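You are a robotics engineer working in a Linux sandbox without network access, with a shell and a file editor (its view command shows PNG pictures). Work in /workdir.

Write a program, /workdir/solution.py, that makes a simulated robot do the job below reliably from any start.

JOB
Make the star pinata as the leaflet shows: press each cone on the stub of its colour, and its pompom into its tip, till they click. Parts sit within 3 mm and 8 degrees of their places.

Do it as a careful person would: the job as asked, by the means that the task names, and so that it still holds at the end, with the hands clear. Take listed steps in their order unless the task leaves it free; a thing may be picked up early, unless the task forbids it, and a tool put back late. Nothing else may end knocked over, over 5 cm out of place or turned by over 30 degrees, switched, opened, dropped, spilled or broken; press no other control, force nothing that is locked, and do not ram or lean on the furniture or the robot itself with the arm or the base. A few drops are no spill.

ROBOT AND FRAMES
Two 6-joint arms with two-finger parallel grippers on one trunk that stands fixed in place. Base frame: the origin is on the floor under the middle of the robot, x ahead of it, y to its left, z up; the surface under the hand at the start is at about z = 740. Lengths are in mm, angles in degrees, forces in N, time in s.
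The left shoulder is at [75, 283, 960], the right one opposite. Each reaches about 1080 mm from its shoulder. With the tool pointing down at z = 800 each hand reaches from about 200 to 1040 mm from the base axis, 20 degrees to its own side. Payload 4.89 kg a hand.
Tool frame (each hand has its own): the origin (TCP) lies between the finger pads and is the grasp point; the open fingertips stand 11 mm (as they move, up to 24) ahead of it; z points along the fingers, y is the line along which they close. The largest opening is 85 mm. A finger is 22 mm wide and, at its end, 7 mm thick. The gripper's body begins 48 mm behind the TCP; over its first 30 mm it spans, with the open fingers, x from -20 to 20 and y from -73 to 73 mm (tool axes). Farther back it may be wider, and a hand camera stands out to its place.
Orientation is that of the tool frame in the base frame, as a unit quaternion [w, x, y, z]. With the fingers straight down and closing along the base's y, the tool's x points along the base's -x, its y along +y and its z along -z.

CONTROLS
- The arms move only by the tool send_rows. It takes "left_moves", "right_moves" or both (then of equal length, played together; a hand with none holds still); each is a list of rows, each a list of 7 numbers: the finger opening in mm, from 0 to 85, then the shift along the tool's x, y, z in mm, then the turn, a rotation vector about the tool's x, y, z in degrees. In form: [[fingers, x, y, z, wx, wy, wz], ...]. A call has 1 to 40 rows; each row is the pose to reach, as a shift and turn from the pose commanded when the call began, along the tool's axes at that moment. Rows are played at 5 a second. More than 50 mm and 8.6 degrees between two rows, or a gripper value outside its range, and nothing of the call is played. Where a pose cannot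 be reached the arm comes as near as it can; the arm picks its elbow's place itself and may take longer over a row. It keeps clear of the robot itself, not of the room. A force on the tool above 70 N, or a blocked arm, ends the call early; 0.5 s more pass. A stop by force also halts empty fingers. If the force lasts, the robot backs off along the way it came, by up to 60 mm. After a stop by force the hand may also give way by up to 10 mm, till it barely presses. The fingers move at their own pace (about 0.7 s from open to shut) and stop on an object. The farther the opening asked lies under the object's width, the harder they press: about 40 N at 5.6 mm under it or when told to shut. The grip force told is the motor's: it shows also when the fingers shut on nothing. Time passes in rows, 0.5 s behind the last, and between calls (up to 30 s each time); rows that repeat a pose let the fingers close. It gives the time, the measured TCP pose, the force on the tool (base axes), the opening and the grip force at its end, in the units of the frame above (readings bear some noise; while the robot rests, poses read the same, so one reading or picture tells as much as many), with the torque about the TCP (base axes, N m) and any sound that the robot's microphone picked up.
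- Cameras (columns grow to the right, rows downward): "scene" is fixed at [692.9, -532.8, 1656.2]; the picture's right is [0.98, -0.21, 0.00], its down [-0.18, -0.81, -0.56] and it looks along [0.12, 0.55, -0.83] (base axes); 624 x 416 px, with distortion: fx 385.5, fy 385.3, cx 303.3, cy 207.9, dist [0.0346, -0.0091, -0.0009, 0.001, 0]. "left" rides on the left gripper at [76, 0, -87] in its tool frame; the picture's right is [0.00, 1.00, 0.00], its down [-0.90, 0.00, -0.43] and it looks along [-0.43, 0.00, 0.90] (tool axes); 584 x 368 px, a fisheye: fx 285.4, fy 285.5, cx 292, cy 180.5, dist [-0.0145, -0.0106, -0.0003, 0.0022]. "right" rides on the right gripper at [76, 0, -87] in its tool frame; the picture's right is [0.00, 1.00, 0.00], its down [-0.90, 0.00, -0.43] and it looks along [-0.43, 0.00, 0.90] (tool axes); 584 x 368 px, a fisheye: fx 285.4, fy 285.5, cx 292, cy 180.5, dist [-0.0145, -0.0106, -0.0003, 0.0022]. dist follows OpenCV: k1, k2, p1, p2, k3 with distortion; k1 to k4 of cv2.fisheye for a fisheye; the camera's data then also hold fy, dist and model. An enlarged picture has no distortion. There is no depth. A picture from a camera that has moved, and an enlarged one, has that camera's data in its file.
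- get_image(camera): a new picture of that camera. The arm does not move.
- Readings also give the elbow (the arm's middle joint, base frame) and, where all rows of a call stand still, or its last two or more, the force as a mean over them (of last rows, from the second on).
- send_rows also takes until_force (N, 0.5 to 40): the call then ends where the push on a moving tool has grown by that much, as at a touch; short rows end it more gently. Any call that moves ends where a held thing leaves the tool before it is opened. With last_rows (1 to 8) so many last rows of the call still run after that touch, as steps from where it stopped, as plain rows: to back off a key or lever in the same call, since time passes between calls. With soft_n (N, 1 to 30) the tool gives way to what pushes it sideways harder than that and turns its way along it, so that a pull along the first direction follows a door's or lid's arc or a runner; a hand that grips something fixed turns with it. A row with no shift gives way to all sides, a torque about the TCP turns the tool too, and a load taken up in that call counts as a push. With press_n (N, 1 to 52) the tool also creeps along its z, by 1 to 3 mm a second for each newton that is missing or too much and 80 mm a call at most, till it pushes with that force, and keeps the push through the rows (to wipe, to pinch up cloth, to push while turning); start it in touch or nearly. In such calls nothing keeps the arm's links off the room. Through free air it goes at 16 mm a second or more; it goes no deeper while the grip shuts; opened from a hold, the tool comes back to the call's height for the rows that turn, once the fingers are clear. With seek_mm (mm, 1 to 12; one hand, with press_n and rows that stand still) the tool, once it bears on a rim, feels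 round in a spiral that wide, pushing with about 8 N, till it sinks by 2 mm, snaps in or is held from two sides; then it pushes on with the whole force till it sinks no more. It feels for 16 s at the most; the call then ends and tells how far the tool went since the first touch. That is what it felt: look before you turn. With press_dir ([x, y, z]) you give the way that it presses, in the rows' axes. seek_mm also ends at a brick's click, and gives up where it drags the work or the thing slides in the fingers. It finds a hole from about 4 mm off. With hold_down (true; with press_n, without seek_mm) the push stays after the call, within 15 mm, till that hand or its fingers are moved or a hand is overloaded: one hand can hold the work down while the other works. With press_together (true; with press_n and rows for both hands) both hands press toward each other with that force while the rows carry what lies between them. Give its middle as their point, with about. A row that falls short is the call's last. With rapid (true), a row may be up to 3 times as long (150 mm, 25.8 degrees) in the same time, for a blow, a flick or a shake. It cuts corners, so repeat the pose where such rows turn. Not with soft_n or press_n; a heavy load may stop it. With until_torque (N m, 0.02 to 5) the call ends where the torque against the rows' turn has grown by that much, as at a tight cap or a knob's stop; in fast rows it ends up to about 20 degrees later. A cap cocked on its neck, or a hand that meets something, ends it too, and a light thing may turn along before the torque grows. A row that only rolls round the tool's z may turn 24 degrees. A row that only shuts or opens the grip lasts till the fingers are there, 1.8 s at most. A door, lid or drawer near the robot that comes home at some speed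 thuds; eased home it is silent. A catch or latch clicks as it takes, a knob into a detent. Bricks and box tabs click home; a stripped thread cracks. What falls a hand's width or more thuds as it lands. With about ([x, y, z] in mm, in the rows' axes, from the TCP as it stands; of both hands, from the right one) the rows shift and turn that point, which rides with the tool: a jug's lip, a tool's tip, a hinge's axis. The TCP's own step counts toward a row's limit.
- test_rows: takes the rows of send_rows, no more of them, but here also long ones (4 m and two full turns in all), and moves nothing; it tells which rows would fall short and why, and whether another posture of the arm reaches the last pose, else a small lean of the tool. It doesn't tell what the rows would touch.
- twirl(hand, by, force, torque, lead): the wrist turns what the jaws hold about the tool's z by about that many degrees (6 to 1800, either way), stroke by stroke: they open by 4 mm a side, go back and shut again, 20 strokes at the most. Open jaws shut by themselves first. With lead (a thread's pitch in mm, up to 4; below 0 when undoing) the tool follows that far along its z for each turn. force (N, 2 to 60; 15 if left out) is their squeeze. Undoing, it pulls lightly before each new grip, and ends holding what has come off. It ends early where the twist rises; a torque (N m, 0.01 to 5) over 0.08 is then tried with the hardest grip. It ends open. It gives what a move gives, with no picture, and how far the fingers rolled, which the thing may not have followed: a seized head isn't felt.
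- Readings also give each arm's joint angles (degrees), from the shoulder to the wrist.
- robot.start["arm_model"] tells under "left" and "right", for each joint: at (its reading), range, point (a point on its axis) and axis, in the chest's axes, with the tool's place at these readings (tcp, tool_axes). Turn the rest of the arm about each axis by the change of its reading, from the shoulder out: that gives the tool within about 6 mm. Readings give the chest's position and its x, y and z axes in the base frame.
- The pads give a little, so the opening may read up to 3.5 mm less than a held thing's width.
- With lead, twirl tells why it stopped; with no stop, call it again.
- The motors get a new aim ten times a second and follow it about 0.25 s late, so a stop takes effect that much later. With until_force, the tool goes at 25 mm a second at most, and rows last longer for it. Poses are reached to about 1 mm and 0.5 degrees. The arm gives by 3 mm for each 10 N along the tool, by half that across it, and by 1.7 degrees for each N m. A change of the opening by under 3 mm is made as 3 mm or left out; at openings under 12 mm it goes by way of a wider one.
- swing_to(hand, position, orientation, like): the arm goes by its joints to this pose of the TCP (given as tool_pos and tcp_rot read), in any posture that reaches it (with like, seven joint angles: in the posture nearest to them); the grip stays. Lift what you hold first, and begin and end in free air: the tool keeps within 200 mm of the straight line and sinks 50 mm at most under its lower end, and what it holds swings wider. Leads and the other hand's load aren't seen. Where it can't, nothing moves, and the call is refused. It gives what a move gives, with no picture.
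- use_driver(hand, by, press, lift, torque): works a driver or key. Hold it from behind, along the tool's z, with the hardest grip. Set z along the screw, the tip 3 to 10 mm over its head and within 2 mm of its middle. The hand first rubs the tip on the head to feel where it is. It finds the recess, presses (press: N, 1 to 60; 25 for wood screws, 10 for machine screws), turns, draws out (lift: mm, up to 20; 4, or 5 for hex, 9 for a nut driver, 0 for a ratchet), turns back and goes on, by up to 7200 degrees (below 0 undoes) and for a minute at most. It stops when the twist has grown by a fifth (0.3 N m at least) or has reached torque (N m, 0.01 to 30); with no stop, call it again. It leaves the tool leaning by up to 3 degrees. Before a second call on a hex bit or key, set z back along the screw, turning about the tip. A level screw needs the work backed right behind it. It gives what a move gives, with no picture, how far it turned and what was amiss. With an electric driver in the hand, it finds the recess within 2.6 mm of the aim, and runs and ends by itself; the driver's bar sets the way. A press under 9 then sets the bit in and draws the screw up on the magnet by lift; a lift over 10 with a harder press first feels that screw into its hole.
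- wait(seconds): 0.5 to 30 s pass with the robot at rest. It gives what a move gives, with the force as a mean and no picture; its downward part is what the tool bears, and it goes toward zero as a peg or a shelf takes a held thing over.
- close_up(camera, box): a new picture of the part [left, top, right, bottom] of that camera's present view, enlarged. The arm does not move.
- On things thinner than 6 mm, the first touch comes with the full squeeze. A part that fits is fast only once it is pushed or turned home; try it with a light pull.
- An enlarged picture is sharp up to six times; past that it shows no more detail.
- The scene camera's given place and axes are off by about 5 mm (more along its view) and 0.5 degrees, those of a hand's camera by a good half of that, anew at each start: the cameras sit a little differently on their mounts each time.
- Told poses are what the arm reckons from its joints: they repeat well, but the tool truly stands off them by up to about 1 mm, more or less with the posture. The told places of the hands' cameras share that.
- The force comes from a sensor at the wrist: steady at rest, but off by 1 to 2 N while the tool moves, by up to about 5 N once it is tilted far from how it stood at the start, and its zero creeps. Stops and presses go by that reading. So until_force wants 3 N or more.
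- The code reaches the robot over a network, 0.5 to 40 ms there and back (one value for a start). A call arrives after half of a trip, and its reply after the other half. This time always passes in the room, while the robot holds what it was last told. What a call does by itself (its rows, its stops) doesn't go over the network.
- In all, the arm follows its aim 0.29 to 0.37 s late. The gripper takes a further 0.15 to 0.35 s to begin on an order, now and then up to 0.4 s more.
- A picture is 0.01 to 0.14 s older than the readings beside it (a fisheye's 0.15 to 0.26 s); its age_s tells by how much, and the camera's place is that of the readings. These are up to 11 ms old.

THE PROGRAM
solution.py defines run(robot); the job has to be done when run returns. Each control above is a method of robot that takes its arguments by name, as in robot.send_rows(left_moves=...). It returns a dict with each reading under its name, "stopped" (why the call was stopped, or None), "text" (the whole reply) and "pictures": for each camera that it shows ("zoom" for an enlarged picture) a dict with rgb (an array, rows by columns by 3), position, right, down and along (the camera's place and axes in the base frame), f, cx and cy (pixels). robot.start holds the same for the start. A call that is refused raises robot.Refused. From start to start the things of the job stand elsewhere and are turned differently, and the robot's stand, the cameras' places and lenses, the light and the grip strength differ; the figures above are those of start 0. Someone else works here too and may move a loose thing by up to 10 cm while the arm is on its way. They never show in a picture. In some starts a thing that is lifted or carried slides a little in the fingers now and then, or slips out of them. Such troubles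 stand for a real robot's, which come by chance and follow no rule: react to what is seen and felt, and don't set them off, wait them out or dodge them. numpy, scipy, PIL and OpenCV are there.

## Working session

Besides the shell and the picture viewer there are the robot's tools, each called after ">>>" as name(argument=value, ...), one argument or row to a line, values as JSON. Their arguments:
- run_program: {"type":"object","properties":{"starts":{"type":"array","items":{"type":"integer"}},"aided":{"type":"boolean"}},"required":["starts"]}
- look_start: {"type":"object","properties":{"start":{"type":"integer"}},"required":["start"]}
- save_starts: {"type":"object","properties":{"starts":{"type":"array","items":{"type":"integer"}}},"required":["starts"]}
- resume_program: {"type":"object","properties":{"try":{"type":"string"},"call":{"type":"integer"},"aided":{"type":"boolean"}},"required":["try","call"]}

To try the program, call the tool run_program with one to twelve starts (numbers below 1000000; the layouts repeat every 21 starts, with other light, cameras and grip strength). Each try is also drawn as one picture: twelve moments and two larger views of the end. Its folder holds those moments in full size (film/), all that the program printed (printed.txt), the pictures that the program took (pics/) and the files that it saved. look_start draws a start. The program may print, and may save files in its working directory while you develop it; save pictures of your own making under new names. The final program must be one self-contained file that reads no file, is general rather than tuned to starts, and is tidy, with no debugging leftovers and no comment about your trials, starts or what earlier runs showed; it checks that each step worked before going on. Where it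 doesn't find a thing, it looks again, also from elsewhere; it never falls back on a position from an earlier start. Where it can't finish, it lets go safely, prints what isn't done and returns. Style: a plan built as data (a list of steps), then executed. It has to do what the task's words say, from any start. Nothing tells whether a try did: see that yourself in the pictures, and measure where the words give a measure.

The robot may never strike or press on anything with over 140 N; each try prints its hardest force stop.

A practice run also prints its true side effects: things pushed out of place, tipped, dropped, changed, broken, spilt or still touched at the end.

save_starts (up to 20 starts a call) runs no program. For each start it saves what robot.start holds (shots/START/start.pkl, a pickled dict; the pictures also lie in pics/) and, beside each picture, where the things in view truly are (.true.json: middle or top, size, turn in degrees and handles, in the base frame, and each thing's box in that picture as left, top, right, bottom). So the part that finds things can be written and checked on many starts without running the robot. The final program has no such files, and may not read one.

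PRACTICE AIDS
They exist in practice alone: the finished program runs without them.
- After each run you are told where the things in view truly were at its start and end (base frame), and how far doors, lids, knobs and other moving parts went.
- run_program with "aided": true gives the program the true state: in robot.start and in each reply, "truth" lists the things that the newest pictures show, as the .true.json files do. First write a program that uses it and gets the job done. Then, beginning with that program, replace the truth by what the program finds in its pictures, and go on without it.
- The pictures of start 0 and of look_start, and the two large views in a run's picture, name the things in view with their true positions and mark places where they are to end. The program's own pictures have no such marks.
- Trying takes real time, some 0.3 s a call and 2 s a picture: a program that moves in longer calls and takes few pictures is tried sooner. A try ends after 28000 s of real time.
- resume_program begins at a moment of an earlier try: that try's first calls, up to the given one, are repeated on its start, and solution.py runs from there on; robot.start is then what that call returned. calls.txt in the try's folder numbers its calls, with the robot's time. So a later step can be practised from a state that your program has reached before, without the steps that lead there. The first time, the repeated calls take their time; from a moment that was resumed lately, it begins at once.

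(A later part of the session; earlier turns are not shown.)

```bash
cd /workdir; cat src/40_find.py
```

```text
# ------------------------------------------------------------------ finding things

WORK_AREA = ((520.0, -760.0), (1120.0, 760.0))  # what the arms can reach of the table's level


def blobs(view, colour, level, least, most):
    """Middles, on the given level, of the colour's patches that measure least to most mm2."""
    _, _, stats, middles = cv2.connectedComponentsWithStats(view.mask[colour] * (view.hidden == 0).astype(np.uint8))
    for area, pixel in zip(stats[1:, cv2.CC_STAT_AREA], middles[1:]):
        point = view.on_level(pixel, level)
        inside = (point[:2] > WORK_AREA[0]).all() and (point[:2] < WORK_AREA[1]).all()
        if inside and least < area / view.scale(point) ** 2 < most:
            yield pixel


def find_pot(views, fitted):
    """The pot's pose, from the colours of its stubs or cones; None if it isn't in the views."""
    height, out = TABLE + POT_HEIGHT, {colour: 100.0 if ("cone", colour) in fitted else 66.0 for colour in COLOURS}
    yaws = np.radians(np.arange(0, 360, 5.0))
    offsets = np.array(list(itertools.product(np.arange(-24, 25, 4.0), repeat=2)))
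    best, best_score = None, 0.5
    for view in views:
        for pixel in blobs(view, TOP, height + out[TOP], 600, 9000):
            middles = np.c_[view.on_level(pixel, height + out[TOP])[:2] + offsets, np.full(len(offsets), height)]
            score, count = 0.0, 1.0
            for colour in COLOURS:
                for x, y, z in stub_pose(colour, out[colour]).apply(revolve([(0, 9.0)], 4)):
                    turned = np.c_[x * np.cos(yaws) - y * np.sin(yaws), x * np.sin(yaws) + y * np.cos(yaws), z + 0 * yaws]
                    for other in views:
                        pixels = other.project(middles[:, None] + turned)
                        shown = other.sample(other.hidden, pixels, 1) == 0
                        score, count = score + shown * other.sample(other.mask[colour], pixels), count + shown
            score = score / np.maximum(count, 20)
            if score.max() > best_score:
                i, j = np.unravel_index(np.argmax(score), score.shape)
                best, best_score = pot_pose(*middles[i, :2], math.degrees(yaws[j])), score.max()
    if best is None:
        return None
    return slid(best, fit_outlines(views, [pot_pieces(fitted)], lambda x: [slid(best, x)], [8, 8, 8], (9, 5, 2.5, 1.2)))


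def pot_likeness(view, pot, fitted):
    """How well a view shows the pot's nearer stubs or cones at this pose: 0 to 1."""
    scores = []
    for colour in COLOURS:
        seat = pot.times(stub_pose(colour, SEAT["cone"]))
        if seat.z @ unit(view.camera.p - pot.p) > 0.1:
            body, *seams = part_pieces("cone", colour) if ("cone", colour) in fitted else [Piece(STUB, colour)]
            scores.append(likeness([view], [Piece(np.vstack([body.points, STUB]), colour)] + seams, seat))
    scores = sorted(score for score in scores if score is not None)
    return float(np.mean(scores[len(scores) // 2:])) if scores else 0.0


def fit_cameras(views, pot):
    """The pot's pose and each hand camera's mounting error, from views of the bare pot."""
    def errors(x):
        return {"left": x[3:9], "right": x[9:]}

    def place(x):
        for view in views:
            view.correct(errors(x)[view.side])
        return [slid(pot, x)]

    x = fit_outlines(views, [pot_pieces([])], place, [10, 10, 10] + [4, 4, 4, 0.4, 0.4, 0.4] * 2, (8, 4, 2, 1, 1))
    return place(x)[0], errors(x)


def guesses(view, kind, colour):
    """Poses that a part may have if it makes one of the view's patches of its colour."""
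    if kind == "pompom":
        for pixel in blobs(view, colour, TABLE + BALL_FLAT, 200, 1500):
            for lift in (0.0, BOARDS[kind][1]):
                yield Pose(view.on_level(pixel, TABLE + BALL_FLAT + lift), np.eye(3))
        return
    for pixel in blobs(view, colour, TABLE + 25, 500, 6000):
        yield Pose(view.on_level(pixel, TABLE + 45) - 38 * UP, np.eye(3))
        for azimuth in range(0, 360, 15):
            yield Pose(view.on_level(pixel, TABLE + 21), frame(heading(azimuth, -7))).backed(48)


def rough_pieces(kind, colour):
    """What can be found of a part before its axis is known."""
    return part_pieces(kind if kind == "cone" else "ball", colour)


def refit(views, kind, colour, pose, reaches):
    """The pose near the given one at which a cone or a pompom's ball fits the pictures best."""
    rise = 6.0 if len(views) > 1 else 3.0 if kind == "cone" else 1.0
    lean = 1e-3 if kind == "pompom" else 1.5 if angle(pose.z, UP) < 8 else 10.0
    x = fit_outlines(views, [rough_pieces(kind, colour)], lambda x: [nudged(pose, x)], [6, 6, rise, lean, lean], reaches)
    return nudged(pose, x)


def find_part(views, kind, colour, prior=None):
    """The pose of a loose part and how like it the pictures are there (a pompom's axis stays open)."""
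    def rated(poses):
        scores = [likeness(views, rough_pieces(kind, colour), pose) or 0.0 for pose in poses]
        return [(scores[i], poses[i]) for i in np.argsort(scores)[::-1] if scores[i] > 0.2]

    poses = [pose for view in views for pose in guesses(view, kind, colour)]
    tries = [pose for _, pose in rated(poses)[:3]] + [pose for _, pose in rated([prior] if prior else [])]
    fits = rated([refit(views, kind, colour, pose, (9, 5, 2.5, 1.5)) for pose in tries])
    return fits[0] if fits else (0.0, None)


def fringe_lines(view, centre, colour):
    """Normals, line directions and weights of the slits and tiers seen on a pompom's ball."""
    scale = view.scale(centre)
    grey = cv2.GaussianBlur(np.log(view.rgb.max(2) + 0.03), (0, 0), max(0.6, 0.1 * scale))
    gx, gy = cv2.Scharr(grey, -1, 1, 0), cv2.Scharr(grey, -1, 0, 1)
    tensor = cv2.GaussianBlur(np.dstack([gx * gx - gy * gy, 2 * gx * gy, gx * gx + gy * gy]), (0, 0), max(0.8, 0.3 * scale))
    normals = DIRECTIONS[DIRECTIONS @ unit(view.camera.p - centre) > 0.42]
    points = centre + normals * (BALL + FRINGE) / 2
    shown = view.sees(points) & (view.sample(cv2.erode(view.mask[colour], np.ones((5, 5))), view.project(points)) > 0)
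    if shown.sum() < 30:
        return np.zeros((0, 7))
    normals, pixels = normals[shown], view.project(points[shown])
    a, b, power = view.sample(tensor, pixels).T + 1e-9
    turn = 0.5 * np.arctan2(b, a)
    lines = np.cross(np.cross(view.rays(pixels), view.rays(pixels + np.c_[-np.sin(turn), np.cos(turn)])), normals)
    weight = (a * a + b * b) / power ** 2 * np.minimum(np.sqrt(power / np.median(power)), 2)
    return np.c_[normals, lines / np.linalg.norm(lines, axis=1, keepdims=True), weight]


def fringe_score(axes, lines):
    """How well the fringe runs along the meridians and parallels about each axis (at most 1)."""
    u, v = axes @ lines[:, 3:6].T, axes @ np.cross(lines[:, :3], lines[:, 3:6]).T
    return (2 * ((u * u - v * v) / (u * u + v * v + 1e-3)) ** 2 - 1) @ lines[:, 6] / (lines[:, 6].sum() + 1e-9)


def peg_score(view, centre, colour, axes):
    """Evidence in one view for a peg that points against each of the axes."""
    spine = centre - axes[:, None] * np.linspace(BALL_FLAT + 1.5, PEG_END - 2.5, 9)[None, :, None]
    sight = spine - view.camera.p
    sight /= np.linalg.norm(sight, axis=2, keepdims=True)
    across = np.cross(sight, axes[:, None])
    breadth = np.linalg.norm(across, axis=2)
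    across /= breadth[..., None] + 1e-9
    depth = ((spine - centre) * sight).sum(2)
    clear = np.linalg.norm(spine - centre - depth[..., None] * sight, axis=2) > FRINGE + 0.5
    shown = (clear | (depth < 0)) & (view.sample(view.hidden, view.project(spine), 1) == 0)
    grey = np.log(view.rgb + 0.04)
    steps = []
    for side in (across, -across):
        inner, middle, outer, beyond = (view.sample(grey, view.project(spine + side * (PEG_RADIUS + out)))
                                        for out in (-1.6, -0.55, 0.55, 1.6))
        steps.append(np.linalg.norm(middle - outer, axis=2)
                     - 0.35 * np.linalg.norm(outer - beyond, axis=2) - 0.1 * np.linalg.norm(inner - middle, axis=2))
    first, second = np.clip(np.array(steps) / 0.2, 0, 1)
    tinted = view.sample(view.mask[colour], view.project(spine))
    evidence = np.where(clear, (0.3 * (first + second) + np.minimum(first, second) - 0.5) * breadth, 0.5) - 1.2 * tinted
    bare = shown & clear  # a peg is evenly shaded along its length
    streaks = np.linalg.norm(np.diff(view.sample(grey, view.project(spine)), axis=1), axis=2) * bare[:, 1:] * bare[:, :-1]
    return (evidence * shown).mean(1) - np.clip(streaks.max(1) - 0.15, 0, 0.3)


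def find_axis(views, centre, colour, plausible):
    """A pompom's axis from its fringe and its peg; plausible(axes) rates axes beforehand."""
    lines = np.vstack([fringe_lines(view, centre, colour) for view in views])
    coarse = DIRECTIONS[::2]
    rating = fringe_score(coarse, lines[::2]) + plausible(coarse)
    grid = np.array(list(itertools.product(np.arange(-14, 14.1, 1.4), repeat=2)))
    options = []
    for _ in range(3):
        seed = coarse[np.argmax(rating)]
        rating[coarse @ seed > 0.93] = -np.inf
        axes = np.c_[np.tan(np.radians(grid)), np.ones(len(grid))] @ frame(seed).T
        axes /= np.linalg.norm(axes, axis=1, keepdims=True)
        score = fringe_score(axes, lines) + plausible(axes) + sum(peg_score(view, centre, colour, axes) for view in views)
        options.append((score.max(), axes[np.argmax(score)]))
    return max(options, key=lambda option: option[0])[1]


def resting_axes(centre):
    """Rates a resting pompom's axes: the peg can't reach into the table; mostly it lies on it or stands."""
    def plausible(axes):
        tip = centre[2] - PEG_END * axes[:, 2]
        return 0.15 * (np.abs(tip - TABLE - 2) < 3) - 2.0 * (tip < TABLE - 3) - 0.3 * (tip > centre[2] + 14)
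    return plausible


def resting_pompom(views, colour, centre, ground):
    """The pose of a loose pompom whose ball has been found above the given level."""
    sight = unit(sum(unit(view.camera.p - centre) for view in views))
    grounded = centre[2] - BALL_FLAT - ground < 8
    centre = centre + grounded * sight * (ground + BALL_FLAT - centre[2]) / sight[2]
    pose = Pose(centre, frame(find_axis(views, centre, colour, resting_axes(centre))))
    spread = [2, 2, 0.2 if grounded else 2, 4, 4]
    pose = nudged(pose, fit_outlines(views, [part_pieces("pompom", colour)], lambda x: [nudged(pose, x)], spread, (2, 1.5, 1)))
    return Pose(pose.p, np.eye(3)) if angle(pose.z, UP) < 12 else pose


def ball_score(view, centres, colour):
    """How well a pompom's ball at each of the centres explains where a view shows its colour (at most 0)."""
    ring, score = revolve([(0, 1.0)], 36) @ frame(view.camera.p - centres[0]).T, 0.0
    for radius in (9.0, 11.0, 12.5, 15.8, 17.5, 19.5):
        pixels = view.project(centres[:, None] + radius * ring)
        wrong = (view.sample(view.mask[colour], pixels) > 0) ^ (radius < BALL)
        score -= (wrong & (view.sample(view.hidden, pixels, 1) == 0)).mean(1)
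    return score


def slipped_pompom(views, colour, pose, tool):
    """A held pompom's rough pose: the own camera tells where it lies in the picture, the other one how deep."""
    own, other = views

    def plausible(axes):
        return 0.5 * (axes @ pose.z - 1) - 2.0 * (axes @ pose.z < 0.3)

    sight, steps = frame(pose.p - own.camera.p), np.arange(-9, 9.1, 0.5)
    offsets = np.array(list(itertools.product(steps, steps, [0])))
    centres = pose.p + offsets @ sight.T
    score = ball_score(own, centres, colour) - (offsets ** 2).sum(1) / 2000 - ((centres - tool.p) @ tool.R[:, 1] / 5) ** 2
    centre = centres[score > score.max() - 0.03].mean(0)
    centres = centre + np.outer(steps, unit(centre - own.camera.p))
    rating = 2 * ball_score(other, centres, colour) - (steps / 14) ** 2
    axis = find_axis([own], centre, colour, plausible)
    axes = np.array([spin(unit(cross(sight[:, 2], axis)) * turn) @ axis for turn in range(-30, 31, 2)])
    lines = np.vstack([fringe_lines(view, centres[np.argmax(rating)], colour) for view in views])
    score = rating[:, None] + [peg_score(other, each, colour, axes) for each in centres]
    score += fringe_score(axes, lines) + plausible(axes) + peg_score(own, centre, colour, axes)
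    i, j = np.unravel_index(np.argmax(score), score.shape)
    return Pose(centres[i], spin(swing(pose.z, axes[j])) @ pose.R)


def slipped_cone(views, colour, pose, tool):
    """A held cone's rough pose: it may have slid or turned between the fingers."""
    pads, options = tool.p + 12 * tool.z, []
    for turn, x, z in itertools.product(range(-32, 33, 8), (-7, 0, 7), (-7, 0, 7)):
        R = spin(tool.R[:, 1] * turn)
        slipped = Pose(pads + R @ (pose.p - pads) + tool.R @ [x, 0, z], R @ pose.R)
        score = likeness(views, part_pieces("cone", colour), slipped) or 0.0
        options.append((score - abs(turn) / 600 - math.hypot(x, z) / 300, slipped))
    return max(options, key=lambda option: option[0])[1]


def align(views, part, pose, pot, fitted):
    """The pot's pose behind a part. The arms don't quite agree on where things are: a second camera is set right."""
    first, *others = views
    eyes, beyond = [view.camera for view in others], first.without([pose.apply(OUTLINE[part[0]])])

    def place(x):
        for view, eye in zip(others, eyes):
            view.camera = eye.shifted(x[3:])
        return [slid(pot, x)]

    return place(fit_outlines([beyond, *others], [pot_pieces(fitted)], place, [4, 4, 3, 0.7, 0.7, 0.7], (4, 2, 1.2)))[0]


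def fit_joint(views, part, pose, pot, fitted):
    """The poses of a part and of the pot that is to take it, from aligned pictures by one hand or by each."""
    eyes, (body, *marks) = [view.camera for view in views], part_pieces(*part)

    def place(x):
        for view, eye in zip(views[1:], eyes[1:]):
            view.camera = eye.shifted(x[12:])
        moved = nudged(pose, x)
        return [moved, Pose(pot.p + x[5:8], spin(x[8:11]) @ pot.R), Pose(moved.p, moved.R * (1 + x[11]))]

    size, reaches = (1e-4, (7, 4, 2, 1.2)) if part[0] == "cone" else (0.05, (2, 1.5, 1, 1))  # a fringe has no sure size
    spread = [4, 4, 4, 6, 6] + [4, 4, 1, 1, 1, 3] + [size] + [0.7] * 3
    return place(fit_outlines(views, [marks, pot_pieces(fitted), [body]], place, spread, reaches))[:2]


def find_held(views, part, pose, tool, pot, fitted):
    """The poses of a part that is held before its joint and of the pot; None unless both hands' pictures show them."""
    kind, colour = part
    pot, taker = align(views, part, pose, pot, fitted), stub_pose(colour, SEAT["cone"]).apply(TAKER[kind])
    apart = [view.without([pot.apply(taker)]) for view in views]
    spike, best, best_score = [piece for piece in pot_pieces(fitted) if piece.colour == colour], None, 0.55
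    slipped = (slipped_cone if kind == "cone" else slipped_pompom)(apart, colour, pose, tool)
    for rough in [pose] * (kind == "cone") + [slipped]:
        copies = [copy.copy(view) for view in views]
        poses = fit_joint(copies, part, rough, pot, fitted)
        scores = [likeness([view], part_pieces(*part), poses[0]) or 0.0 for view in copies]
        if kind == "pompom":  # from the side a finger hides the ball, but the peg has to show
            scores[1] = copies[1].sees(poses[0].apply(PEG[:40])).mean()
        beyond = [view.without([poses[0].apply(OUTLINE[kind])]) for view in copies]
        met = max(likeness([view], [Piece(taker, colour)] + spike, poses[1]) or 0.0 for view in beyond)
        if met > 0.7 and min(scores) > 0.38 and np.mean(scores) > best_score:
            best, best_score = poses, np.mean(scores)
    return best


def top_view(view, low, high, level, step):
    """The pixels of a level grid (rows along x, columns along y) and which of them are in sight."""
    x, y = np.meshgrid(np.arange(low[0], high[0], step), np.arange(low[1], high[1], step), indexing="ij")
    pixels = view.project(np.dstack([x, y, np.full_like(x, level)]))
    return pixels, view.sample(view.hidden, pixels, 1) == 0


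def board_corners(kind, pose, layers=(0.0,)):
    """Corners of a board, whose pose lies in the middle of its top."""
    side, thickness = BOARDS[kind]
    return pose.apply([(x * side / 2, y * side / 2, -depth * thickness) for x in (-1, 1) for y in (-1, 1) for depth in layers])


def find_board(views, kind, near):
    """A board's pose about a place: it is a little yellower than the table and has sharp edges."""
    (side, thickness), step = BOARDS[kind], 2.0
    low, level = near[:2] - 290, TABLE + thickness
    tint, sharp, count = 0.0, 0.0, 1e-3
    for view in views:
        pixels, shown = top_view(view, low, low + 580, level, step)
        wood = shown & (view.sample(cv2.erode(view.mask["wood"], np.ones((3, 3))), pixels) > 0)
        if wood.sum() < 2000:
            continue
        red, green, blue = cv2.split(cv2.GaussianBlur(view.sample(view.rgb, pixels), (0, 0), 0.7))
        yellow = (green - blue) / np.maximum(red - blue, 0.02)
        grey = np.log(green + 0.03)
        detail = grey - cv2.GaussianBlur(grey, (0, 0), 1.5)
        slopes = np.dstack([cv2.Sobel(detail, -1, 0, 1), cv2.Sobel(detail, -1, 1, 0)])
        tint = tint + wood * np.clip((yellow - np.median(yellow[wood])) / 0.1, -0.6, 1.2)
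        sharp = sharp + wood[..., None] * slopes / 0.12
        count = count + wood
    if np.ndim(count) == 0:
        return None
    tint, sharp = tint / count, sharp / count[..., None]
    x, y = np.meshgrid(*[np.arange(-90, 91) * step] * 2, indexing="ij")
    best, best_score = None, 0.15
    for yaw in np.arange(0, 90, 1.5):
        ahead, left = heading(yaw)[:2], heading(yaw + 90)[:2]
        u, v = np.abs(x * ahead[0] + y * ahead[1]), np.abs(x * left[0] + y * left[1])
        out = np.maximum(u, v) - side / 2
        band = np.clip(-out / step, -1, 1) * (np.abs(out) < 20)
        score = cv2.filter2D(tint, -1, band / (band > 0).sum(), borderType=cv2.BORDER_CONSTANT)
        for normal, part in ((ahead, u >= v), (left, u < v)):
            line = np.clip(1 - np.abs(out) / step, 0, 1) * part
            score += cv2.filter2D(np.minimum(np.abs(sharp @ normal), 1), -1, 0.35 * line / line.sum(),
                                  borderType=cv2.BORDER_CONSTANT)
        if score.max() > best_score:
            middle = low + step * np.array(np.unravel_index(np.argmax(score), score.shape))
            best, best_score = Pose(np.r_[middle, level], spin([0, 0, yaw])), score.max()
    return best


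def largest_patch(views, name, low, high, closing):
    """The convex outline (x, y) of the largest patch of a colour on the table's level."""
    step, found = 4.0, False
    for view in views:
        pixels, shown = top_view(view, low, high, TABLE, step)
        patch = (shown & (view.sample(view.mask[name], pixels) > 0)).astype(np.uint8)
        found = found | (cv2.morphologyEx(patch, cv2.MORPH_OPEN, np.ones((closing, closing))) > 0)
    count, labels, stats, _ = cv2.connectedComponentsWithStats(found.astype(np.uint8))
    if count < 2 or stats[1:, cv2.CC_STAT_AREA].max() < 400:
        return None
    cells = np.argwhere(labels == 1 + np.argmax(stats[1:, cv2.CC_STAT_AREA]))
    return cv2.convexHull((cells * step + low).astype(np.float32))


def find_table(views):
    return largest_patch(views, "wood", np.array([400.0, -1000.0]), (1200.0, 1000.0), 6)


def find_leaflet(views):
    """The leaning leaflet as a box (pose, half sizes), from its lower edge on the table."""
    outline = largest_patch(views, "white", np.array([850.0, -600.0]), (1300.0, 700.0), 3)
    if outline is None:
        return None
    corners = cv2.approxPolyDP(outline, 10, True)[:, 0].astype(float)
    sides = [(a, b) for a, b in zip(corners, np.roll(corners, -1, 0))
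             if abs((b - a)[1]) > abs((b - a)[0]) and min(a[0], b[0]) < corners[:, 0].min() + 30]
    if not sides:
        return None
    first, second = sorted(max(sides, key=lambda side: norm(side[1] - side[0])), key=lambda corner: corner[0])
    width, height, lean = LEAFLET
    along = np.r_[unit(second - first), 0.0]
    upward = heading(azimuth_of(along) - math.copysign(90, along[1]), 90 - lean)
    middle = np.r_[first, TABLE] + along * width / 2 + upward * height / 2
    return Pose(middle, frame(upward, along)), np.array([width / 2 + 15, 12.0, height / 2 + 10])
```

```bash
cd /workdir; cat src/50_plan.py
```

```text
# ------------------------------------------------------------------ planning

class World:
    """What is known of the things on the table. A part is named (kind, colour)."""

    def __init__(self):
        self.pot, self.fitted, self.loose = None, [], {}
        self.boards, self.leaflet, self.table = {}, None, None
        self.failed = []  # tool poses of grasps that were blocked or came up empty

    def seat(self, part):
        """The pose of a part that is home."""
        return self.pot.times(stub_pose(part[1], SEAT[part[0]]))

    def joint(self, part):
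        """Where a part first meets what takes it."""
        seat = self.seat(part)
        return seat.p + seat.z * (OVERLAP["cone"] if part[0] == "cone" else -BALL_FLAT)

    def ground(self, point):
        """The level of what lies under a point."""
        return max([TABLE] + [pose.p[2] for kind, pose in self.boards.items()
                              if np.abs(pose.inverse().apply(point)[:2]).max() < BOARDS[kind][0] / 2])

    def inland(self, point):
        """How far a point lies inside the table's edge."""
        return cv2.pointPolygonTest(self.table, (float(point[0]), float(point[1])), True)

    def solids(self, skip=(), hands=(), floor=TABLE):
        solids = Solids(floor)
        if self.pot and "pot" not in skip:
            solids.add_pot(self.pot, [part for part in self.fitted if part not in skip])
        for part, pose in self.loose.items():
            if part not in skip:
                solids.add_part(part[0], pose)
        for kind, pose in self.boards.items():
            side, thickness = BOARDS[kind]
            solids.boxes.append((pose.backed(thickness / 2), np.array([side, side, thickness]) / 2))
        if self.leaflet:
            solids.boxes.append(self.leaflet)
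        for hand in hands:
            solids.balls += hand.bulk(hand.pose)
        return solids

    def covers(self):
        """Convex bodies that stand in the way of a look for loose parts."""
        bodies = [piece.points * 1.06 for piece in pot_pieces(self.fitted)]
        bodies += [sphere(100) * (POT_RADIUS + 5), revolve([(-POT_HEIGHT, POT_RADIUS + 2), (-50.0, 25.0)])]
        bodies = [self.pot.apply(points) for points in bodies]
        if self.leaflet:
            pose, half = self.leaflet
            bodies.append(pose.apply(list(itertools.product(*zip(-half, half)))))
        return bodies


def within_reach(arm, pose):
    """The pose, drawn towards the arm's base as far as it takes to reach it."""
    inward = unit((arm.base - pose.p) * [1, 1, 0])
    return next((pose.shifted(inward * by) for by in range(0, 301, 20) if arm.reaches(pose.shifted(inward * by))), None)


def rest_pose(hand):
    return Pose(np.array([500.0, 400.0 * hand.arm.side, 1100.0]), frame(-UP, heading(180)))


def room_at(hand, solids, poses, gap, least=0.0, slack=0.0):
    """The least clearance of hand and arm at the poses, or the first one under least; -inf out of reach."""
    room = math.inf
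    for pose in poses:
        room = min(room, solids.clearance(hand.balls(pose, gap)) if hand.arm.reaches(pose, slack) else -math.inf)
        if room < least:
            break
    return room


def find_route(hand, goal, opening, solids, margin):
    """Poses to pass on a clear way to the goal, the goal included; None if there is none."""
    start, gaps = hand.pose, {round(hand.gap), round(opening)}

    def room(pose, gap):
        return solids.clearance(hand.balls(pose, gap, hand.load)) if hand.arm.reaches(pose, 4.0) else -math.inf

    ends, known = {gap: [(pose.p, room(pose, gap)) for pose in (start, goal)] for gap in gaps}, {}

    def needed(pose, gap):
        """Near its ends a way may be as tight as they are."""
        return min(margin, *(max(min(tight - 1.5, 0.6 * tight), -30) + 0.12 * norm(pose.p - p) for p, tight in ends[gap]))

    def clear(a, b):
        if (id(a), id(b)) not in known:
            at, count = hand.arm.path(a, b, 20.0, 8.0)
            poses = map(at, np.linspace(0, 1, count + 1)[1:])
            known[id(a), id(b)] = all(room(pose, gap) > needed(pose, gap) for pose in poses for gap in gaps)
        return known[id(a), id(b)]

    def raised(pose, height):
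        return pose if pose.p[2] > height - 20 else within_reach(hand.arm, Pose(np.r_[pose.p[:2], height], pose.R))

    def rows(route):
        return sum(5 + hand.arm.path(a, b, 42.0, 7.5)[1] for a, b in zip([start] + route, route))

    def way_out(pose):
        ways = [-pose.z, UP] + [heading(azimuth, 25) for azimuth in range(0, 360, 45)]
        return pose.shifted(70 * max(ways, key=lambda way: sum(min(room(pose.shifted(by * way), gap), by) / by
                                                               for by in (10, 30, 70) for gap in gaps)))

    if clear(start, goal):
        return [goal]
    routes, rest = [], rest_pose(hand)
    leave, arrive = way_out(start), way_out(goal)
    for height in (900, 960, 1020, 1080, 1140):
        up, down = raised(start, height), raised(goal, height)
        routes += [[up], [down], [up, down], [leave, down], [up, arrive], [up, rest, down],
                   [leave, raised(leave, height), down], [leave, raised(leave, height), raised(arrive, height), arrive],
                   hand.way_back + [down], hand.way_back + [raised(arrive, height), arrive]]
    routes = [[pose for pose, before in zip(route, [start] + route) if pose is not before and pose is not goal] + [goal]
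              for route in routes + [[leave], [arrive], [leave, arrive], hand.way_back + [arrive]] if all(route)]
    if hand.load:  # what is carried stays over the table
        routes = [route for route in routes if min(pose.p[0] for pose in route) > min(start.p[0], goal.p[0]) - 50]
    return next((route for route in sorted(routes, key=rows) if all(map(clear, [start] + route, route))), None)


def viewpoints(hand, target, wishes, solids, rolls=(0, 45, -45, 90, -90, 135, -135)):
    """Tool poses, best first, for a look at the target; wishes are (cost, direction, distance)."""
    now, toward = hand.pose, unit((hand.arm.base - target) * [1, 1, 0]) - 0.5 * UP
    options = []
    for cost, direction, distance in wishes:
        hindrance = max(0.0, 16 - solids.distance(target + np.outer(np.arange(40, distance, 10), direction)).min()) / 8
        for roll in rolls:
            pose = hand.aim(target, direction, distance, spin(direction * roll) @ toward)
            if hand.arm.reaches(pose):
                effort = abs(hand.arm.roll(pose) - hand.arm.roll(now)) + angle(pose.z, now.z) + norm(pose.p - now.p) / 6
                options.append((cost + hindrance + effort / 250, pose))
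    ranked = (pose for _, pose in sorted(options, key=lambda option: option[0]))
    return (pose for pose in ranked if room_at(hand, solids, [pose], hand.gap) > 20)


def load_pose(tool, pose):
    """A part's pose in the tool frame, with its free roll set so that its x faces the hand."""
    held = tool.inverse().times(pose)
    return Pose(held.p, frame(held.z, -UP - [0.01, 0, 0]))


def pinched_width(kind, load):
    """The width at which the pads meet a part that has this pose in the tool frame."""
    if kind == "pompom":
        return 2 * BALL
    pad = np.array(list(itertools.product(np.linspace(-11, 11, 23), [load.p[1]], fingertip(40) - np.arange(38))))
    x, y, s = load.inverse().apply(pad).T
    return 2 * math.sqrt(max(0.0, (np.interp(s, *zip(*CONE), left=0.0, right=0.0) ** 2 - x * x - y * y).max()))


def usual_sight(part, hand):
    """The direction from which the other hand best sees this one set a part on."""
    azimuth, rise = (225, 25) if part[1] == TOP else (SERVING + 90, 38)
    return heading(hand.arm.side * azimuth, rise)


def lack_of_depth(first, second):
    """The cost of two lines of sight that are too alike to tell a place in depth."""
    return max(0, abs(angle(first, second) - 90) - 35) / 25


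def setting_pose(world, part, load, hand, width, least, near=None):
    """(cost, tool pose with the load at its seat) that leaves the least room and lets both cameras see; or None.

    With near, an earlier choice, small corrections stay small.
    """
    kind, seat, joint = part[0], world.seat(part), world.joint(part)
    if pinched_width(kind, load) > 2 * cone_radius(15 + 1.5 * least):
        return None  # fingers on a cone's collar slide under the push; on its taper they wedge
    solids, usual = world.solids(), usual_sight(part, hand)
    sight = joint + seat.z * (80 if kind == "cone" else 20) + np.outer(np.arange(8, 140, 4.0), usual)
    options, best = [], None
    turns = np.arange(-180, 180, 10) + (azimuth_of(seat.R.T @ near.times(load).R[:, 0]) if near else 0)
    for turn in turns:
        tool = Pose(seat.p, seat.R @ spin([0, 0, turn])).times(load.inverse())
        if tool.z[2] < -0.05 and hand.arm.reaches(tool, 3.0 - least):
            joints, own = hand.arm.joints(tool), tool.times(hand.mount).p - joint
            cost = angle(tool.z, -UP) / 120 + abs(joints[5]) / 400 + abs(joints[4] - 90) / 150 + hand.arm.strain(tool) / 2
            cost += lack_of_depth(own, usual) + (kind == "pompom") * max(0, 55 - angle(own, seat.z)) / 25
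            options.append((cost + (norm(spin_of(near.R.T @ tool.R)) / 25 if near else 0), tool))
    for cost, tool in sorted(options, key=lambda option: option[0]):
        if best and cost > best[0]:
            break
        outside = tool.shifted(seat.z * (OVERLAP[kind] + STANDOFF))
        room = room_at(hand, solids, [tool, outside, tool.backed(25), tool.backed(50)], width + RELEASE, least, 5.0)
        if room > least and solids.clearance(placed(hand_balls(width), tool)) > least - 0.5:
            skin = outside.apply(hand_balls(width)[::3, :3])
            cost += max(0, 6 - room) / 10 + max(0, 8 - np.linalg.norm(skin[:, None] - sight, axis=2).min()) / 6
            best = (cost, tool) if not best or cost < best[0] else best
    return best


Grasp = namedtuple("Grasp", "cost tool opening width direct")


def grasp_options(kind, pose):
    """Ways to pinch a part across its axis: (cost, tool pose, opening, width at the pads, the way's name)."""
    axis, down = pose.z, frame(pose.z, -UP)[:, 0]
    upright = angle(axis, UP) < 25
    rolls = range(-180, 180, 15) if upright else (0, 10, -10, 20, -20, 32, -32, 45, -45)
    # A spot is (place on the axis, its way ahead of the tool's origin, its way off the pads' middle, cost).
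    if kind == "cone":
        leans, easiest = ((28, 36, 45, 60), 36) if upright else ((50, 60, 68, 76, 85, 95, 105, 120), 76)
        spots = ((38, 12, 0, 0.0), (38, 17, 0, 0.3), (52, 17, 0, 0.7), (52, 20, 0, 1.2), (14, 14, 0, 0.2))
        twists, margins = (180,) if upright else (0, 180), ((7.0, 0.0), (4.0, 0.5))
    else:
        leans, easiest = ((0, 14, 28), 28) if upright else ((40, 53, 66, 80, 95, 110), 66)
        spots = ((0, 15.5, 0, 0.0), (0, 18.5, 0, 0.3), (0, 20, 0, 0.8), (0, 19, 4.5, 1.4), (0, 19, -4.5, 1.4), (0, 22, 0, 2.8))
        twists = (180, 0) if upright else (180, 168, -168, 155, -155, 135, -135, 110, -110, 90, -90, 60, -60, 25, -25, 0)
        margins = ((5.0, 0.0), (3.0, 0.5))
    for lean, roll in itertools.product(leans, rolls):
        side, c, s = spin(axis * roll) @ down, math.cos(math.radians(lean)), math.sin(math.radians(lean))
        plain = frame(side * s - axis * c, axis * s + side * c)
        tilt = angle(plain[:, 2], -UP)
        for twist in twists if tilt < 60 else ():
            axes = plain @ spin([0, 0, twist])
            cost = abs(lean - easiest) / 60 + tilt / 100 + min(abs(wrap(twist - twists[0])) / 50, 0.6)
            cost += 0 if upright else abs(roll) / 50
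            if kind == "cone":  # seen along its axis, a cone mirrors the table and loses its colour
                cost += max(0, 38 - angle(axes @ EYE, axis)) / 25
            for (place, ahead, off, spot_cost), (margin, tight_cost) in itertools.product(spots, margins):
                width = 2 * (cone_radius(place - 11) if kind == "cone" else BALL)
                tool = Pose(pose.p + axis * place - axes @ [off, 0, ahead], axes)
                yield cost + spot_cost + tight_cost, tool, width + 2 * margin, width, (lean, twist, place, ahead, off)


def choose_grasp(world, part, pose, hand, to_set=False, steady=False):
    """The best clear grasp; if the part is to be set on, a grasp is direct that allows it."""
    solids, itself = world.solids(skip=[part], hands=[hand.rig.other(hand)]), Solids(-math.inf)
    itself.add_part(part[0], pose)
    now, turns, settings, options, best = hand.pose, {}, {}, [], None
    for cost, tool, *rest in grasp_options(part[0], pose):
        if id(tool.R) not in turns:
            turns[id(tool.R)] = angle(tool.z, now.z) + abs(hand.arm.roll(tool) - hand.arm.roll(now))
        cost += sum(1.5 for other in world.failed if norm(other.p - tool.p) < 12 and abs(other.R[:, 1] @ tool.R[:, 1]) > 0.9)
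        options.append((cost + turns[id(tool.R)] / (60 if steady else 900), tool, *rest))
    for cost, tool, opening, width, way in sorted(options, key=lambda option: option[0]):
        if best and cost > best.cost:
            break
        fingers = placed(hand_balls(opening), tool)
        if solids.clearance(fingers[fingers[:, 3] == 0]) < 1.5 or itself.clearance(fingers) < 1.5:
            continue
        poses = [tool.backed(by) for by in (0, 12, 30, APPROACH)]
        room = min(room_at(hand, solids, poses, opening), room_at(hand, solids, [tool, tool.shifted(LIFT * UP)], width - 2),
                   itself.clearance(placed(hand_balls(width), tool)) + 4)
        if room < 1.5:
            continue
        cost += 0.3 * max(0, 4 - room) + 0.1 * max(0, 7 - room_at(hand, solids, poses[:1], opening))
        cost += 0 if steady else hand.arm.strain(tool) / 2
        if to_set and way not in settings and (not best or cost < best.cost):
            settings[way] = setting_pose(world, part, load_pose(tool, pose), hand, width - 2, 3.0)
        cost += 0 if not to_set else settings[way][0] if settings.get(way) else 3.0
        if not best or cost < best.cost:
            best = Grasp(cost, tool, opening, width, bool(settings.get(way)))
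    return best


def lifting_path(world, hand):
    """Tool poses that lift the hand's load; one that lies under or in its neighbour is first drawn out."""
    solids, tool = world.solids(floor=-math.inf), hand.pose

    def snags(way):
        shifts = [way * share for share in (0.3, 0.6, 1)] + [way + UP * by for by in (8, 16, 24)]
        return sum(max(0, -1 - solids.clearance(hand.balls(tool.shifted(shift), hand.gap, hand.load))) for shift in shifts)

    way = min([8 * UP] + [30 * heading(azimuth, 8) for azimuth in range(0, 360, 20)], key=lambda way: snags(way) + norm(way) / 4)
    return tool.shifted(way), tool.shifted(way + UP * (LIFT - way[2]))


def landing_poses(world, hand, worker):
    """Tool poses, best first, that lay the held part on a free spot in the worker's easy reach."""
    (kind, _), load = hand.load
    around, solids = world.solids(floor=-math.inf), world.solids(hands=[hand.rig.other(hand)])
    spots = np.array(list(itertools.product(np.arange(640, 960, 20.0), np.arange(-600, 601, 20.0), [TABLE + 15])))
    free = around.distance(spots) - (60 if kind == "cone" else 28)
    far = np.linalg.norm((spots - worker.arm.base)[:, :2], axis=1)
    off = worker.arm.side * (spots[:, 1] - world.pot.p[1])
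    inland = np.array([world.inland(spot) for spot in spots])
    costs = (np.maximum(0, 40 - free) / 20 + np.maximum(0, far - 780) / 50 + np.maximum(0, 230 - off) / 40
             + np.maximum(0, 120 - inland) / 30 + np.linalg.norm(spots - hand.pose.p, axis=1) / 500)
    rests = [(-11.0, 46.0), (90.0, 0.0)] if kind == "cone" else [(24.0, 0.0), (0.0, 0.0), (-20.0, 0.0), (60.0, 0.0)]
    options = []
    for index in [i for i in np.argsort(costs) if free[i] > 12 and inland[i] > 70][:6]:
        home = azimuth_of(worker.arm.base - spots[index]) + (0 if kind == "cone" else 180)
        for (order, (rise, middle)), azimuth, roll in itertools.product(enumerate(rests), range(-180, 180, 30), range(-90, 91, 15)):
            axis = heading(home + azimuth, rise)
            pose = Pose(spots[index] - axis * middle, frame(axis, UP + 1e-2 * heading(home + azimuth + 180)) @ spin([0, 0, roll]))
            lowest = placed(part_balls(kind), pose)
            tool = pose.shifted(UP * (TABLE + 1.0 - (lowest[:, 2] - lowest[:, 3]).min())).times(load.inverse())
            if angle(tool.z, -UP) < 55:
                options.append((costs[index] + 0.6 * order + angle(tool.z, -UP) / 60 + max(0, abs(azimuth) - 60) / 90, tool))
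    ranked = (tool for _, tool in sorted(options, key=lambda option: option[0]))
    return (tool for tool in ranked
            if room_at(hand, solids, [tool, tool.backed(APPROACH), tool.shifted(LIFT * UP)], hand.gap + RELEASE) > 1.5)


def choose_station(world, kind, hands):
    """Where the pot serves best: in both hands' reach and away from the parts of this kind."""
    pot = world.pot.p
    others, leaflet = world.solids(skip=["pot"], floor=-math.inf), Solids(-math.inf)
    leaflet.boxes = [world.leaflet] if world.leaflet else []
    waiting = np.array([pose.p + pose.z * 40 * (kind == "cone") for part, pose in world.loose.items() if part[0] == kind] or [pot + 999])

    def room(points):
        return np.minimum(others.distance(points - UP * (POT_HEIGHT - 5)) - POT_RADIUS, others.distance(points) - 90)

    spots = np.array(list(itertools.product(np.arange(660, 860, 10.0), np.arange(-200, 201, 10.0), [pot[2]])))
    apart = np.linalg.norm((spots[:, None] - waiting)[..., :2], axis=2).min(1)
    costs = (np.maximum(0, 250 - apart) + 1.2 * np.abs(spots[:, 0] - 750) + 0.15 * np.linalg.norm(spots - pot, axis=1)
             + 2 * np.maximum(0, 35 - room(spots)) + 3 * np.maximum(0, 220 - leaflet.distance(spots + 60 * UP)))
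    for spot in spots[np.argsort(costs)]:
        above = Pose(np.r_[spot[:2], pot[2] + 215], frame(-UP, heading(180)))
        way = room(np.linspace(pot, spot, 12))
        if (way[-1] > 10 and way.min() > min(6, way[0] - 1) and world.inland(spot) > POT_RADIUS + 25
                and all(hand.arm.reaches(above) for hand in hands)):
            return spot
    return None


def pot_grip(world, azimuth):
    """(tool pose, width, way down) for a hold on the top stub or its cone; the camera faces the azimuth."""
    capped = ("cone", TOP) in world.fitted
    height, width, way = (SEAT["cone"] + 27, 2 * cone_radius(27), 70.0) if capped else (FLANGE[1][0] + 1.5, 2 * PLUG[0][1], 40.0)
    return Pose(world.pot.p + UP * (height + fingertip(width)), frame(-UP, heading(azimuth))), width, way


def pot_path(pot, place, turn, tool):
    """Tool poses that slide the held pot to a place and turn it by so many degrees."""
    count = max(2, math.ceil(max(norm(place - pot.p) / 18, abs(turn) / 7.5)))
    grip = pot.inverse().times(tool)
    return [slid(pot, np.r_[(place - pot.p)[:2], turn] * t).times(grip) for t in eased(count)]


def follows(arm, poses):
    """Whether the arm reaches all poses without its last joint passing its stop."""
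    return all(map(arm.reaches, poses)) and np.abs(np.diff([arm.roll(pose) for pose in poses])).max(initial=0) < 60


def backing_pose(world, part, helper, worker):
    """The tool pose at which the shut fingers touch the end of the spike opposite the part's; or None."""
    colour = RING[(RING.index(part[1]) + 3) % 6]
    length = max([PLUG[-1][0]] + [SEAT[kind] + OUTER_END[kind] for kind in SEAT if (kind, colour) in world.fitted])
    end, solids = world.pot.times(stub_pose(colour, length + fingertip(0))), world.solids(hands=[worker])
    poses = [helper.arm.rolled(end.p, -end.z, roll) for roll in range(-150, 151, 15)]
    poses.sort(key=lambda pose: abs(helper.arm.roll(pose) - helper.arm.roll(helper.pose)))
    return next((pose for pose in poses if helper.arm.reaches(pose.backed(-GIVE * max(PUSHES)))
                 and room_at(helper, solids, [pose.backed(by) for by in (12, CLEAR)], 0) > 9), None)


def watching_wishes(world, hand, used):
    """From where the other hand best sees this one's load at its joint: from the side, and not as it did before."""
    part = hand.load[0]
    axis, own, usual = world.seat(part).z, hand.pose.times(hand.mount).p - world.joint(part), usual_sight(part, hand)
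    ways = [heading(azimuth_of(usual) + aside, rise) for aside in range(0, 360, 15) for rise in (14, 26, 38, 50, 62)]
    return [(angle(way, usual) / 60 + lack_of_depth(own, way) + 2 * sum(angle(way, other) < 20 for other in used)
             + 10 * max(0, hand.arm.side * way[1]) + (distance - 260) / 200, way, distance)  # each arm keeps to its side
            for way in ways if abs(way @ axis) < 0.5 for distance in (260, 310)]


def finding_wishes(kind, pose, arm):
    """From where a loose part is best seen: from well above, and a cone from its side."""
    home, nearest = azimuth_of(arm.base - pose.p), 250 if kind == "cone" else 200
    return [(abs(aside) / 150 + abs(rise - 58) / 60 + farther / 150 + (kind == "cone") * abs(heading(home + aside, rise) @ pose.z),
             heading(home + aside, rise), nearest + farther)
            for aside in range(-90, 91, 30) for rise in (58, 75) for farther in (0, 70, 150)]
```

```bash
cd /workdir; sed -n 1,300p src/60_work.py
```

```text
# ------------------------------------------------------------------ the work

def name_of(part):
    return f"the {part[1]} {part[0]}"


def middle_of(part, pose):
    return pose.p + pose.z * CONE[-1][0] / 2 * (part[0] == "cone")


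def misfit(pose, seat, along=0.0):
    """How far a point on a part's axis lies beside its seat's axis, how far out the part is, and its lean."""
    return (norm(seat.inverse().apply(pose.p + along * pose.z)[:2]), float((pose.p - seat.p) @ seat.z), angle(pose.z, seat.z))


class Maker:
    """Carries out the plan's steps. A step raises Trouble unless it is seen or felt to have worked."""

    def __init__(self, robot):
        self.rig, self.world = Rig(robot), World()
        self.hands = list(self.rig.hands.values())
        self.overview = []  # the pictures of the last survey
        self.holder, self.spot = None, None  # the hand that holds the pot, the pot's place for the work
        self.sights = []  # the directions from which the present joint has been watched

    # -------------------------------------------------------------- moving about

    def solids_for(self, hand):
        return self.world.solids(hands=[self.rig.other(hand)])

    def go(self, hand, goal, opening=None, settle=1, margin=15.0):
        """Takes a clear way to the goal; tells whether there was one."""
        route = find_route(hand, goal, hand.gap if opening is None else opening, self.solids_for(hand), margin)
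        if route:
            hand.opening, hand.way_back = hand.opening if opening is None else opening, route[-2::-1] + [hand.pose]
            if not hand.move(*route, settle=settle):
                raise Trouble(f"the {hand.side} hand was stopped on its way")
        return bool(route)

    def get_to(self, hand, goal, opening=None, settle=1):
        """Like go, but if need be the other hand makes way, or this one goes round by its place of rest."""
        other = self.rig.other(hand)
        for aside in [None] + [each for each in (other, hand) if each is not self.holder and not each.load]:
            if aside and not any(self.go(aside, rest_pose(aside), settle=0, margin=margin) for margin in (15.0, 6.0)):
                continue
            if self.go(hand, goal, opening, settle):
                return True
        return self.go(hand, goal, opening, settle, margin=6.0)

    def travel(self, hand, goal, opening=None, settle=1):
        if not self.get_to(hand, goal, opening, settle):
            raise Trouble(f"the {hand.side} hand finds no clear way")

    def park(self, hand):
        """Takes the hand out of the way, unless it is."""
        self.let_go(hand)
        if hand.pose.p[1] * hand.arm.side < 330 or hand.pose.p[2] < 1050:
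            self.travel(hand, rest_pose(hand), settle=0)

    def view_from(self, hand, target, wishes, reserved=(), **options):
        """Goes to the best place for a look at the target, off the poses reserved for the other hand; tells whether there was one."""
        for room in (18.0, 8.0) if reserved else (0.0,):
            places = viewpoints(hand, target, wishes, self.solids_for(hand), **options)
            places = (pose for pose in places if hand.keeps_off(pose, reserved, room))
            if any(self.go(hand, pose, VIEWING, settle=2) for pose in itertools.islice(places, 6)):
                return True
        return False

    # -------------------------------------------------------------- looking

    def survey(self):
        """Finds everything on the table, from further places too as long as something is missing."""
        self.overview = []
        for places in SURVEYS:
            for hand in self.hands:
                self.park(self.rig.other(hand))
                for x, y in places:
                    pose = Pose(np.array([x, y * hand.arm.side, 1150.0]), frame(heading(0, -86), heading(180)))
                    if self.go(hand, within_reach(hand.arm, pose), 85.0, settle=2):
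                        self.overview.append(hand.look())
            if self.notice() and len(self.world.loose) + len(self.world.fitted) == len(PARTS):
                return
        if not self.notice():
            raise Trouble("the pot is not in sight")

    def notice(self):
        """Reads the survey's pictures; tells whether they show the pot."""
        world = self.world
        pot = find_pot(self.overview, world.fitted)
        if pot is None:
            return False
        world.pot = pot
        world.leaflet = world.leaflet or find_leaflet(self.overview)
        world.table = find_table(self.overview) if world.table is None else world.table
        views = [view.without(world.covers()) for view in self.overview]
        world.loose = {}
        for colour in COLOURS:
            rest = views
            for kind in [kind for kind in SEAT if (kind, colour) not in world.fitted]:
                score, pose = find_part(rest, kind, colour)
                if score > (0.5 if kind == "cone" else 0.4):
                    world.loose[kind, colour] = pose
                    rest = [view.without([pose.apply(1.15 * OUTLINE[kind])]) for view in views]  # one patch is not two parts
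        for kind in BOARDS:
            places = [pose.p for part, pose in world.loose.items() if part[0] == kind]
            near = world.boards[kind].p if kind in world.boards else np.median(places, axis=0) if places else None
            board = None if near is None else find_board(views, kind, near)
            if board:
                world.boards[kind] = board
        return world.table is not None

    def calibrate(self):
        """Learns how the hand cameras sit on their mounts, from views of the pot."""
        world, views = self.world, []
        for hand in self.hands:
            self.park(self.rig.other(hand))
            side, home = hand.arm.side, azimuth_of(hand.arm.base - world.pot.p)
            for aside, rise, distance, roll in CALIBRATION:
                wishes = [(farther / 50 + abs(higher) / 10 + 2 * (1 - share), heading(home + side * aside * share, rise + higher),
                           distance + farther) for farther in (0, 50, 110, 180) for higher in (0, 12, -10) for share in (1, 0.5)]
                if self.view_from(hand, world.pot.p, wishes, rolls=(side * roll,)):
                    views.append(hand.look(world.pot.p + 12 * UP, 88))
        pot, errors = fit_cameras(views, world.pot)
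        agreeing = [view.side for view in views if pot_likeness(view, pot, []) > 0.88]
        if len(agreeing) < len(views) or any(agreeing.count(hand.side) < 3 for hand in self.hands):
            raise Trouble("the views of the pot do not agree")
        for hand in self.hands:
            hand.mount_error = errors[hand.side]
        for view in self.overview:
            view.correct(errors[view.side])
        self.notice()
        world.pot = pot

    def locate_pot(self, hand):
        """Finds the pot anew from where the hand is."""
        world = self.world
        view = hand.look(world.pot.p + 15 * UP, 135 if world.fitted else 95)
        pot = upright(world.pot)
        pot = slid(pot, fit_outlines([view], [pot_pieces(world.fitted)], lambda x: [slid(pot, x)], [5, 5, 5], (7, 3, 1.5)))
        if pot_likeness(view, pot, world.fitted) < 0.6:
            view = hand.look()
            pot = find_pot([view], world.fitted)
            if pot is None or pot_likeness(view, pot, world.fitted) < 0.6:
                raise Trouble("the pot is not where it was")
        world.pot = pot

    def locate(self, part, views):
        """Finds a loose part and its neighbours in close views; gives the views that agree on it."""
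        world = self.world
        score, pose = find_part(views, *part, prior=world.loose[part])
        if len(views) > 1 and (score < 0.5 or any((likeness([view], rough_pieces(*part), pose) or 1) < 0.45 for view in views)):
            return self.locate(part, views[-1:])
        if score < 0.5:
            return []
        world.loose[part] = pose
        for other, before in list(world.loose.items()):
            if other != part and norm(before.p - pose.p) < 260:
                score, now = find_part(views, *other, prior=before)
                if score > 0.6 and norm(now.p - before.p) < 140:
                    world.loose[other] = now
            now = world.loose[other]
            if other[0] == "pompom" and norm(now.p - pose.p) < 60:
                world.loose[other] = resting_pompom(views, other[1], now.p, world.ground(now.p))
        return views

    def joint_views(self, hand):
        """A picture by this hand and one by the other of the held part at its joint."""
        part, load = hand.load
        target = (self.world.joint(part) + middle_of(part, hand.pose.times(load))) / 2
        return [each.look(target, 80 if part[0] == "cone" else 45) for each in (hand, self.rig.other(hand))]

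    def measure(self, hand):
        """Finds the held part and the pot anew; tells whether both were seen."""
        world, (part, load) = self.world, hand.load
        poses = find_held(self.joint_views(hand), part, hand.pose.times(load), hand.pose, upright(world.pot), world.fitted)
        if poses:
            hand.load, world.pot = (part, load_pose(hand.pose, poses[0])), poses[1]
        return bool(poses)

    def way_left(self, hand):
        """How far the held part, which has been slid on, still is from its seat."""
        world, (part, load) = self.world, hand.load
        views, pose = self.joint_views(hand), hand.pose.times(load)
        pose, world.pot = fit_joint(views, part, pose, align(views, part, pose, upright(world.pot), world.fitted), world.fitted)
        beside, out, _ = misfit(pose, world.seat(part))
        return out if beside < 4 and (likeness(views, part_pieces(*part), pose) or 0) > 0.45 else math.inf

    # -------------------------------------------------------------- the pot

    def hold(self, hand, azimuth):
        """Takes the pot by its top, with the camera towards the azimuth."""
        world = self.world
        tool, width, way = pot_grip(world, azimuth)
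        if hand is self.holder:
            if angle(hand.pose.R[:, 0], tool.R[:, 0]) < 5:
                return
            self.holder = None
            hand.set_gap(width + 18)
            if not hand.move(tool, turn=20.0):
                raise Trouble("the hand was stopped at the pot")
        else:
            for _ in range(3):
                self.travel(hand, tool.shifted(way * UP), width + 18, settle=2)
                self.locate_pot(hand)
                tool = pot_grip(world, azimuth)[0]
                if norm((tool.p - hand.pose.p)[:2]) < 8:
                    break
            above = hand.pose
            if not hand.move(tool.shifted((way - 8) * UP), tool, step=5.0, until_force=7):
                hand.move(above)
                raise Trouble("the hand met something at the pot")
        hand.set_gap(width - SQUEEZE["cone"] - 0.7 if ("cone", TOP) in world.fitted else 0)
        self.holder = hand
        if not hand.firm_up() or abs(hand.gap - width) > 4.5:
            raise Trouble("the fingers did not shut on the pot")

    def let_go(self, hand):
        if hand is self.holder:
            _, width, way = pot_grip(self.world, 0)
            hand.set_gap(width + 18)
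            self.holder = None
            hand.move(hand.pose.shifted(way * UP), step=25.0, settle=0)

    def shift_pot(self, hand, place, turn):
        """Slides the pot to a place and turns it by so many degrees."""
        world, other = self.world, self.rig.other(hand)
        yaw = azimuth_of(world.pot.R[:, 0]) + turn
        self.let_go(other)
        swept = Solids()
        for share in np.linspace(0, 1, 13):
            swept.add_pot(slid(world.pot, np.r_[(place - world.pot.p)[:2], turn] * share), world.fitted)
        swept.balls += [np.r_[p, 125.0] for p in np.linspace(world.pot.p, place, 3) + 200 * UP]
        if swept.clearance(other.balls(other.pose, other.gap)) < 15:
            self.park(other)
        azimuths = [180 - turn / 2 + aside for aside in (0, 30, -30, 60, -60, 90, -90)]
        for azimuth in [azimuth_of(hand.pose.R[:, 0])] * (hand is self.holder) + azimuths:
            tool = pot_grip(world, azimuth)[0]
            if follows(hand.arm, [tool] + pot_path(world.pot, place, turn, tool)):
                break
        else:
            raise Trouble("the pot is out of reach")
        self.hold(hand, azimuth)
        turn += wrap(yaw - turn - azimuth_of(world.pot.R[:, 0]))
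        grip, path = hand.pose.inverse().times(world.pot), pot_path(world.pot, place, turn, hand.pose)
        middle = len(path) // 2 if abs(turn) > 140 else 0  # a call's rows stay under half a turn
        done = hand.play(path[:middle]) and hand.play(path[middle:] + path[-1:] * 2)
        world.pot = upright(hand.pose.times(grip))
        if not done:
            raise Trouble("the pot would not move")
        self.locate_pot(hand)
        if norm((world.pot.p - place)[:2]) > 12:
            raise Trouble("the pot did not follow the hand")

    def station(self, kind):
        """Slides the pot to where both hands can work at it, clear of the parts of this kind."""
        world = self.world
        self.spot = choose_station(world, kind, self.hands)
        if self.spot is None:
            raise Trouble("there is no free place for the pot")
        if norm((self.spot - world.pot.p)[:2]) > 15:
            sides = [pose.p[1] - world.pot.p[1] for part, pose in world.loose.items() if part[0] == kind]
            hands = self.hands[::-1] if sum(sides) > 0 else self.hands
            hand = next((hand for hand in hands if hand.arm.reaches(pot_grip(world, 180)[0].shifted(80 * UP))), hands[0])
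            # A pot that is pulled straight by its top tips over; one that turns meanwhile slides lightly.
            places = np.linspace(world.pot.p, self.spot, 1 + math.ceil(norm(self.spot - world.pot.p) / 40))
            for place, turn in zip(places[1:], itertools.cycle((100.0, -100.0))):
                self.shift_pot(hand, place, turn)

    def present(self, part, hand):
        """The other hand turns the part's joint towards this hand, and makes way."""
        world, helper = self.world, self.rig.other(hand)
        self.let_go(hand)
        if self.spot is None or norm((self.spot - world.pot.p)[:2]) > 25:
            self.station(part[0])
        if part[1] != TOP:
            yaw = hand.arm.side * SERVING + 60 * RING.index(part[1])
            for _ in range(4):  # the pot may lag behind the fingers
                turn = wrap(yaw - azimuth_of(world.pot.R[:, 0]))
                if abs(turn) < 8:
                    break
                self.shift_pot(helper, world.pot.p, turn)
            else:
                raise Trouble("the pot does not turn with the hand")
        self.park(helper)

    # -------------------------------------------------------------- the parts

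    def look_for(self, part, hand, views):
        """Adds a picture from where the hand is to the views of a loose part, and finds it in them."""
        world = self.world
        close = hand.look(middle_of(part, world.loose[part]), 85 if part[0] == "cone" else 50)
        views = self.locate(part, views[-2:] + [close.without(world.covers())])
        if not views and not self.locate(part, [hand.look().without(world.covers())]):
            raise Trouble(f"{name_of(part)} is not where it was")
        return views

    def approach(self, part, hand, to_set):
        """Brings the hand before a loose part, looking till it is sure of it; gives the grasp, or None."""
```

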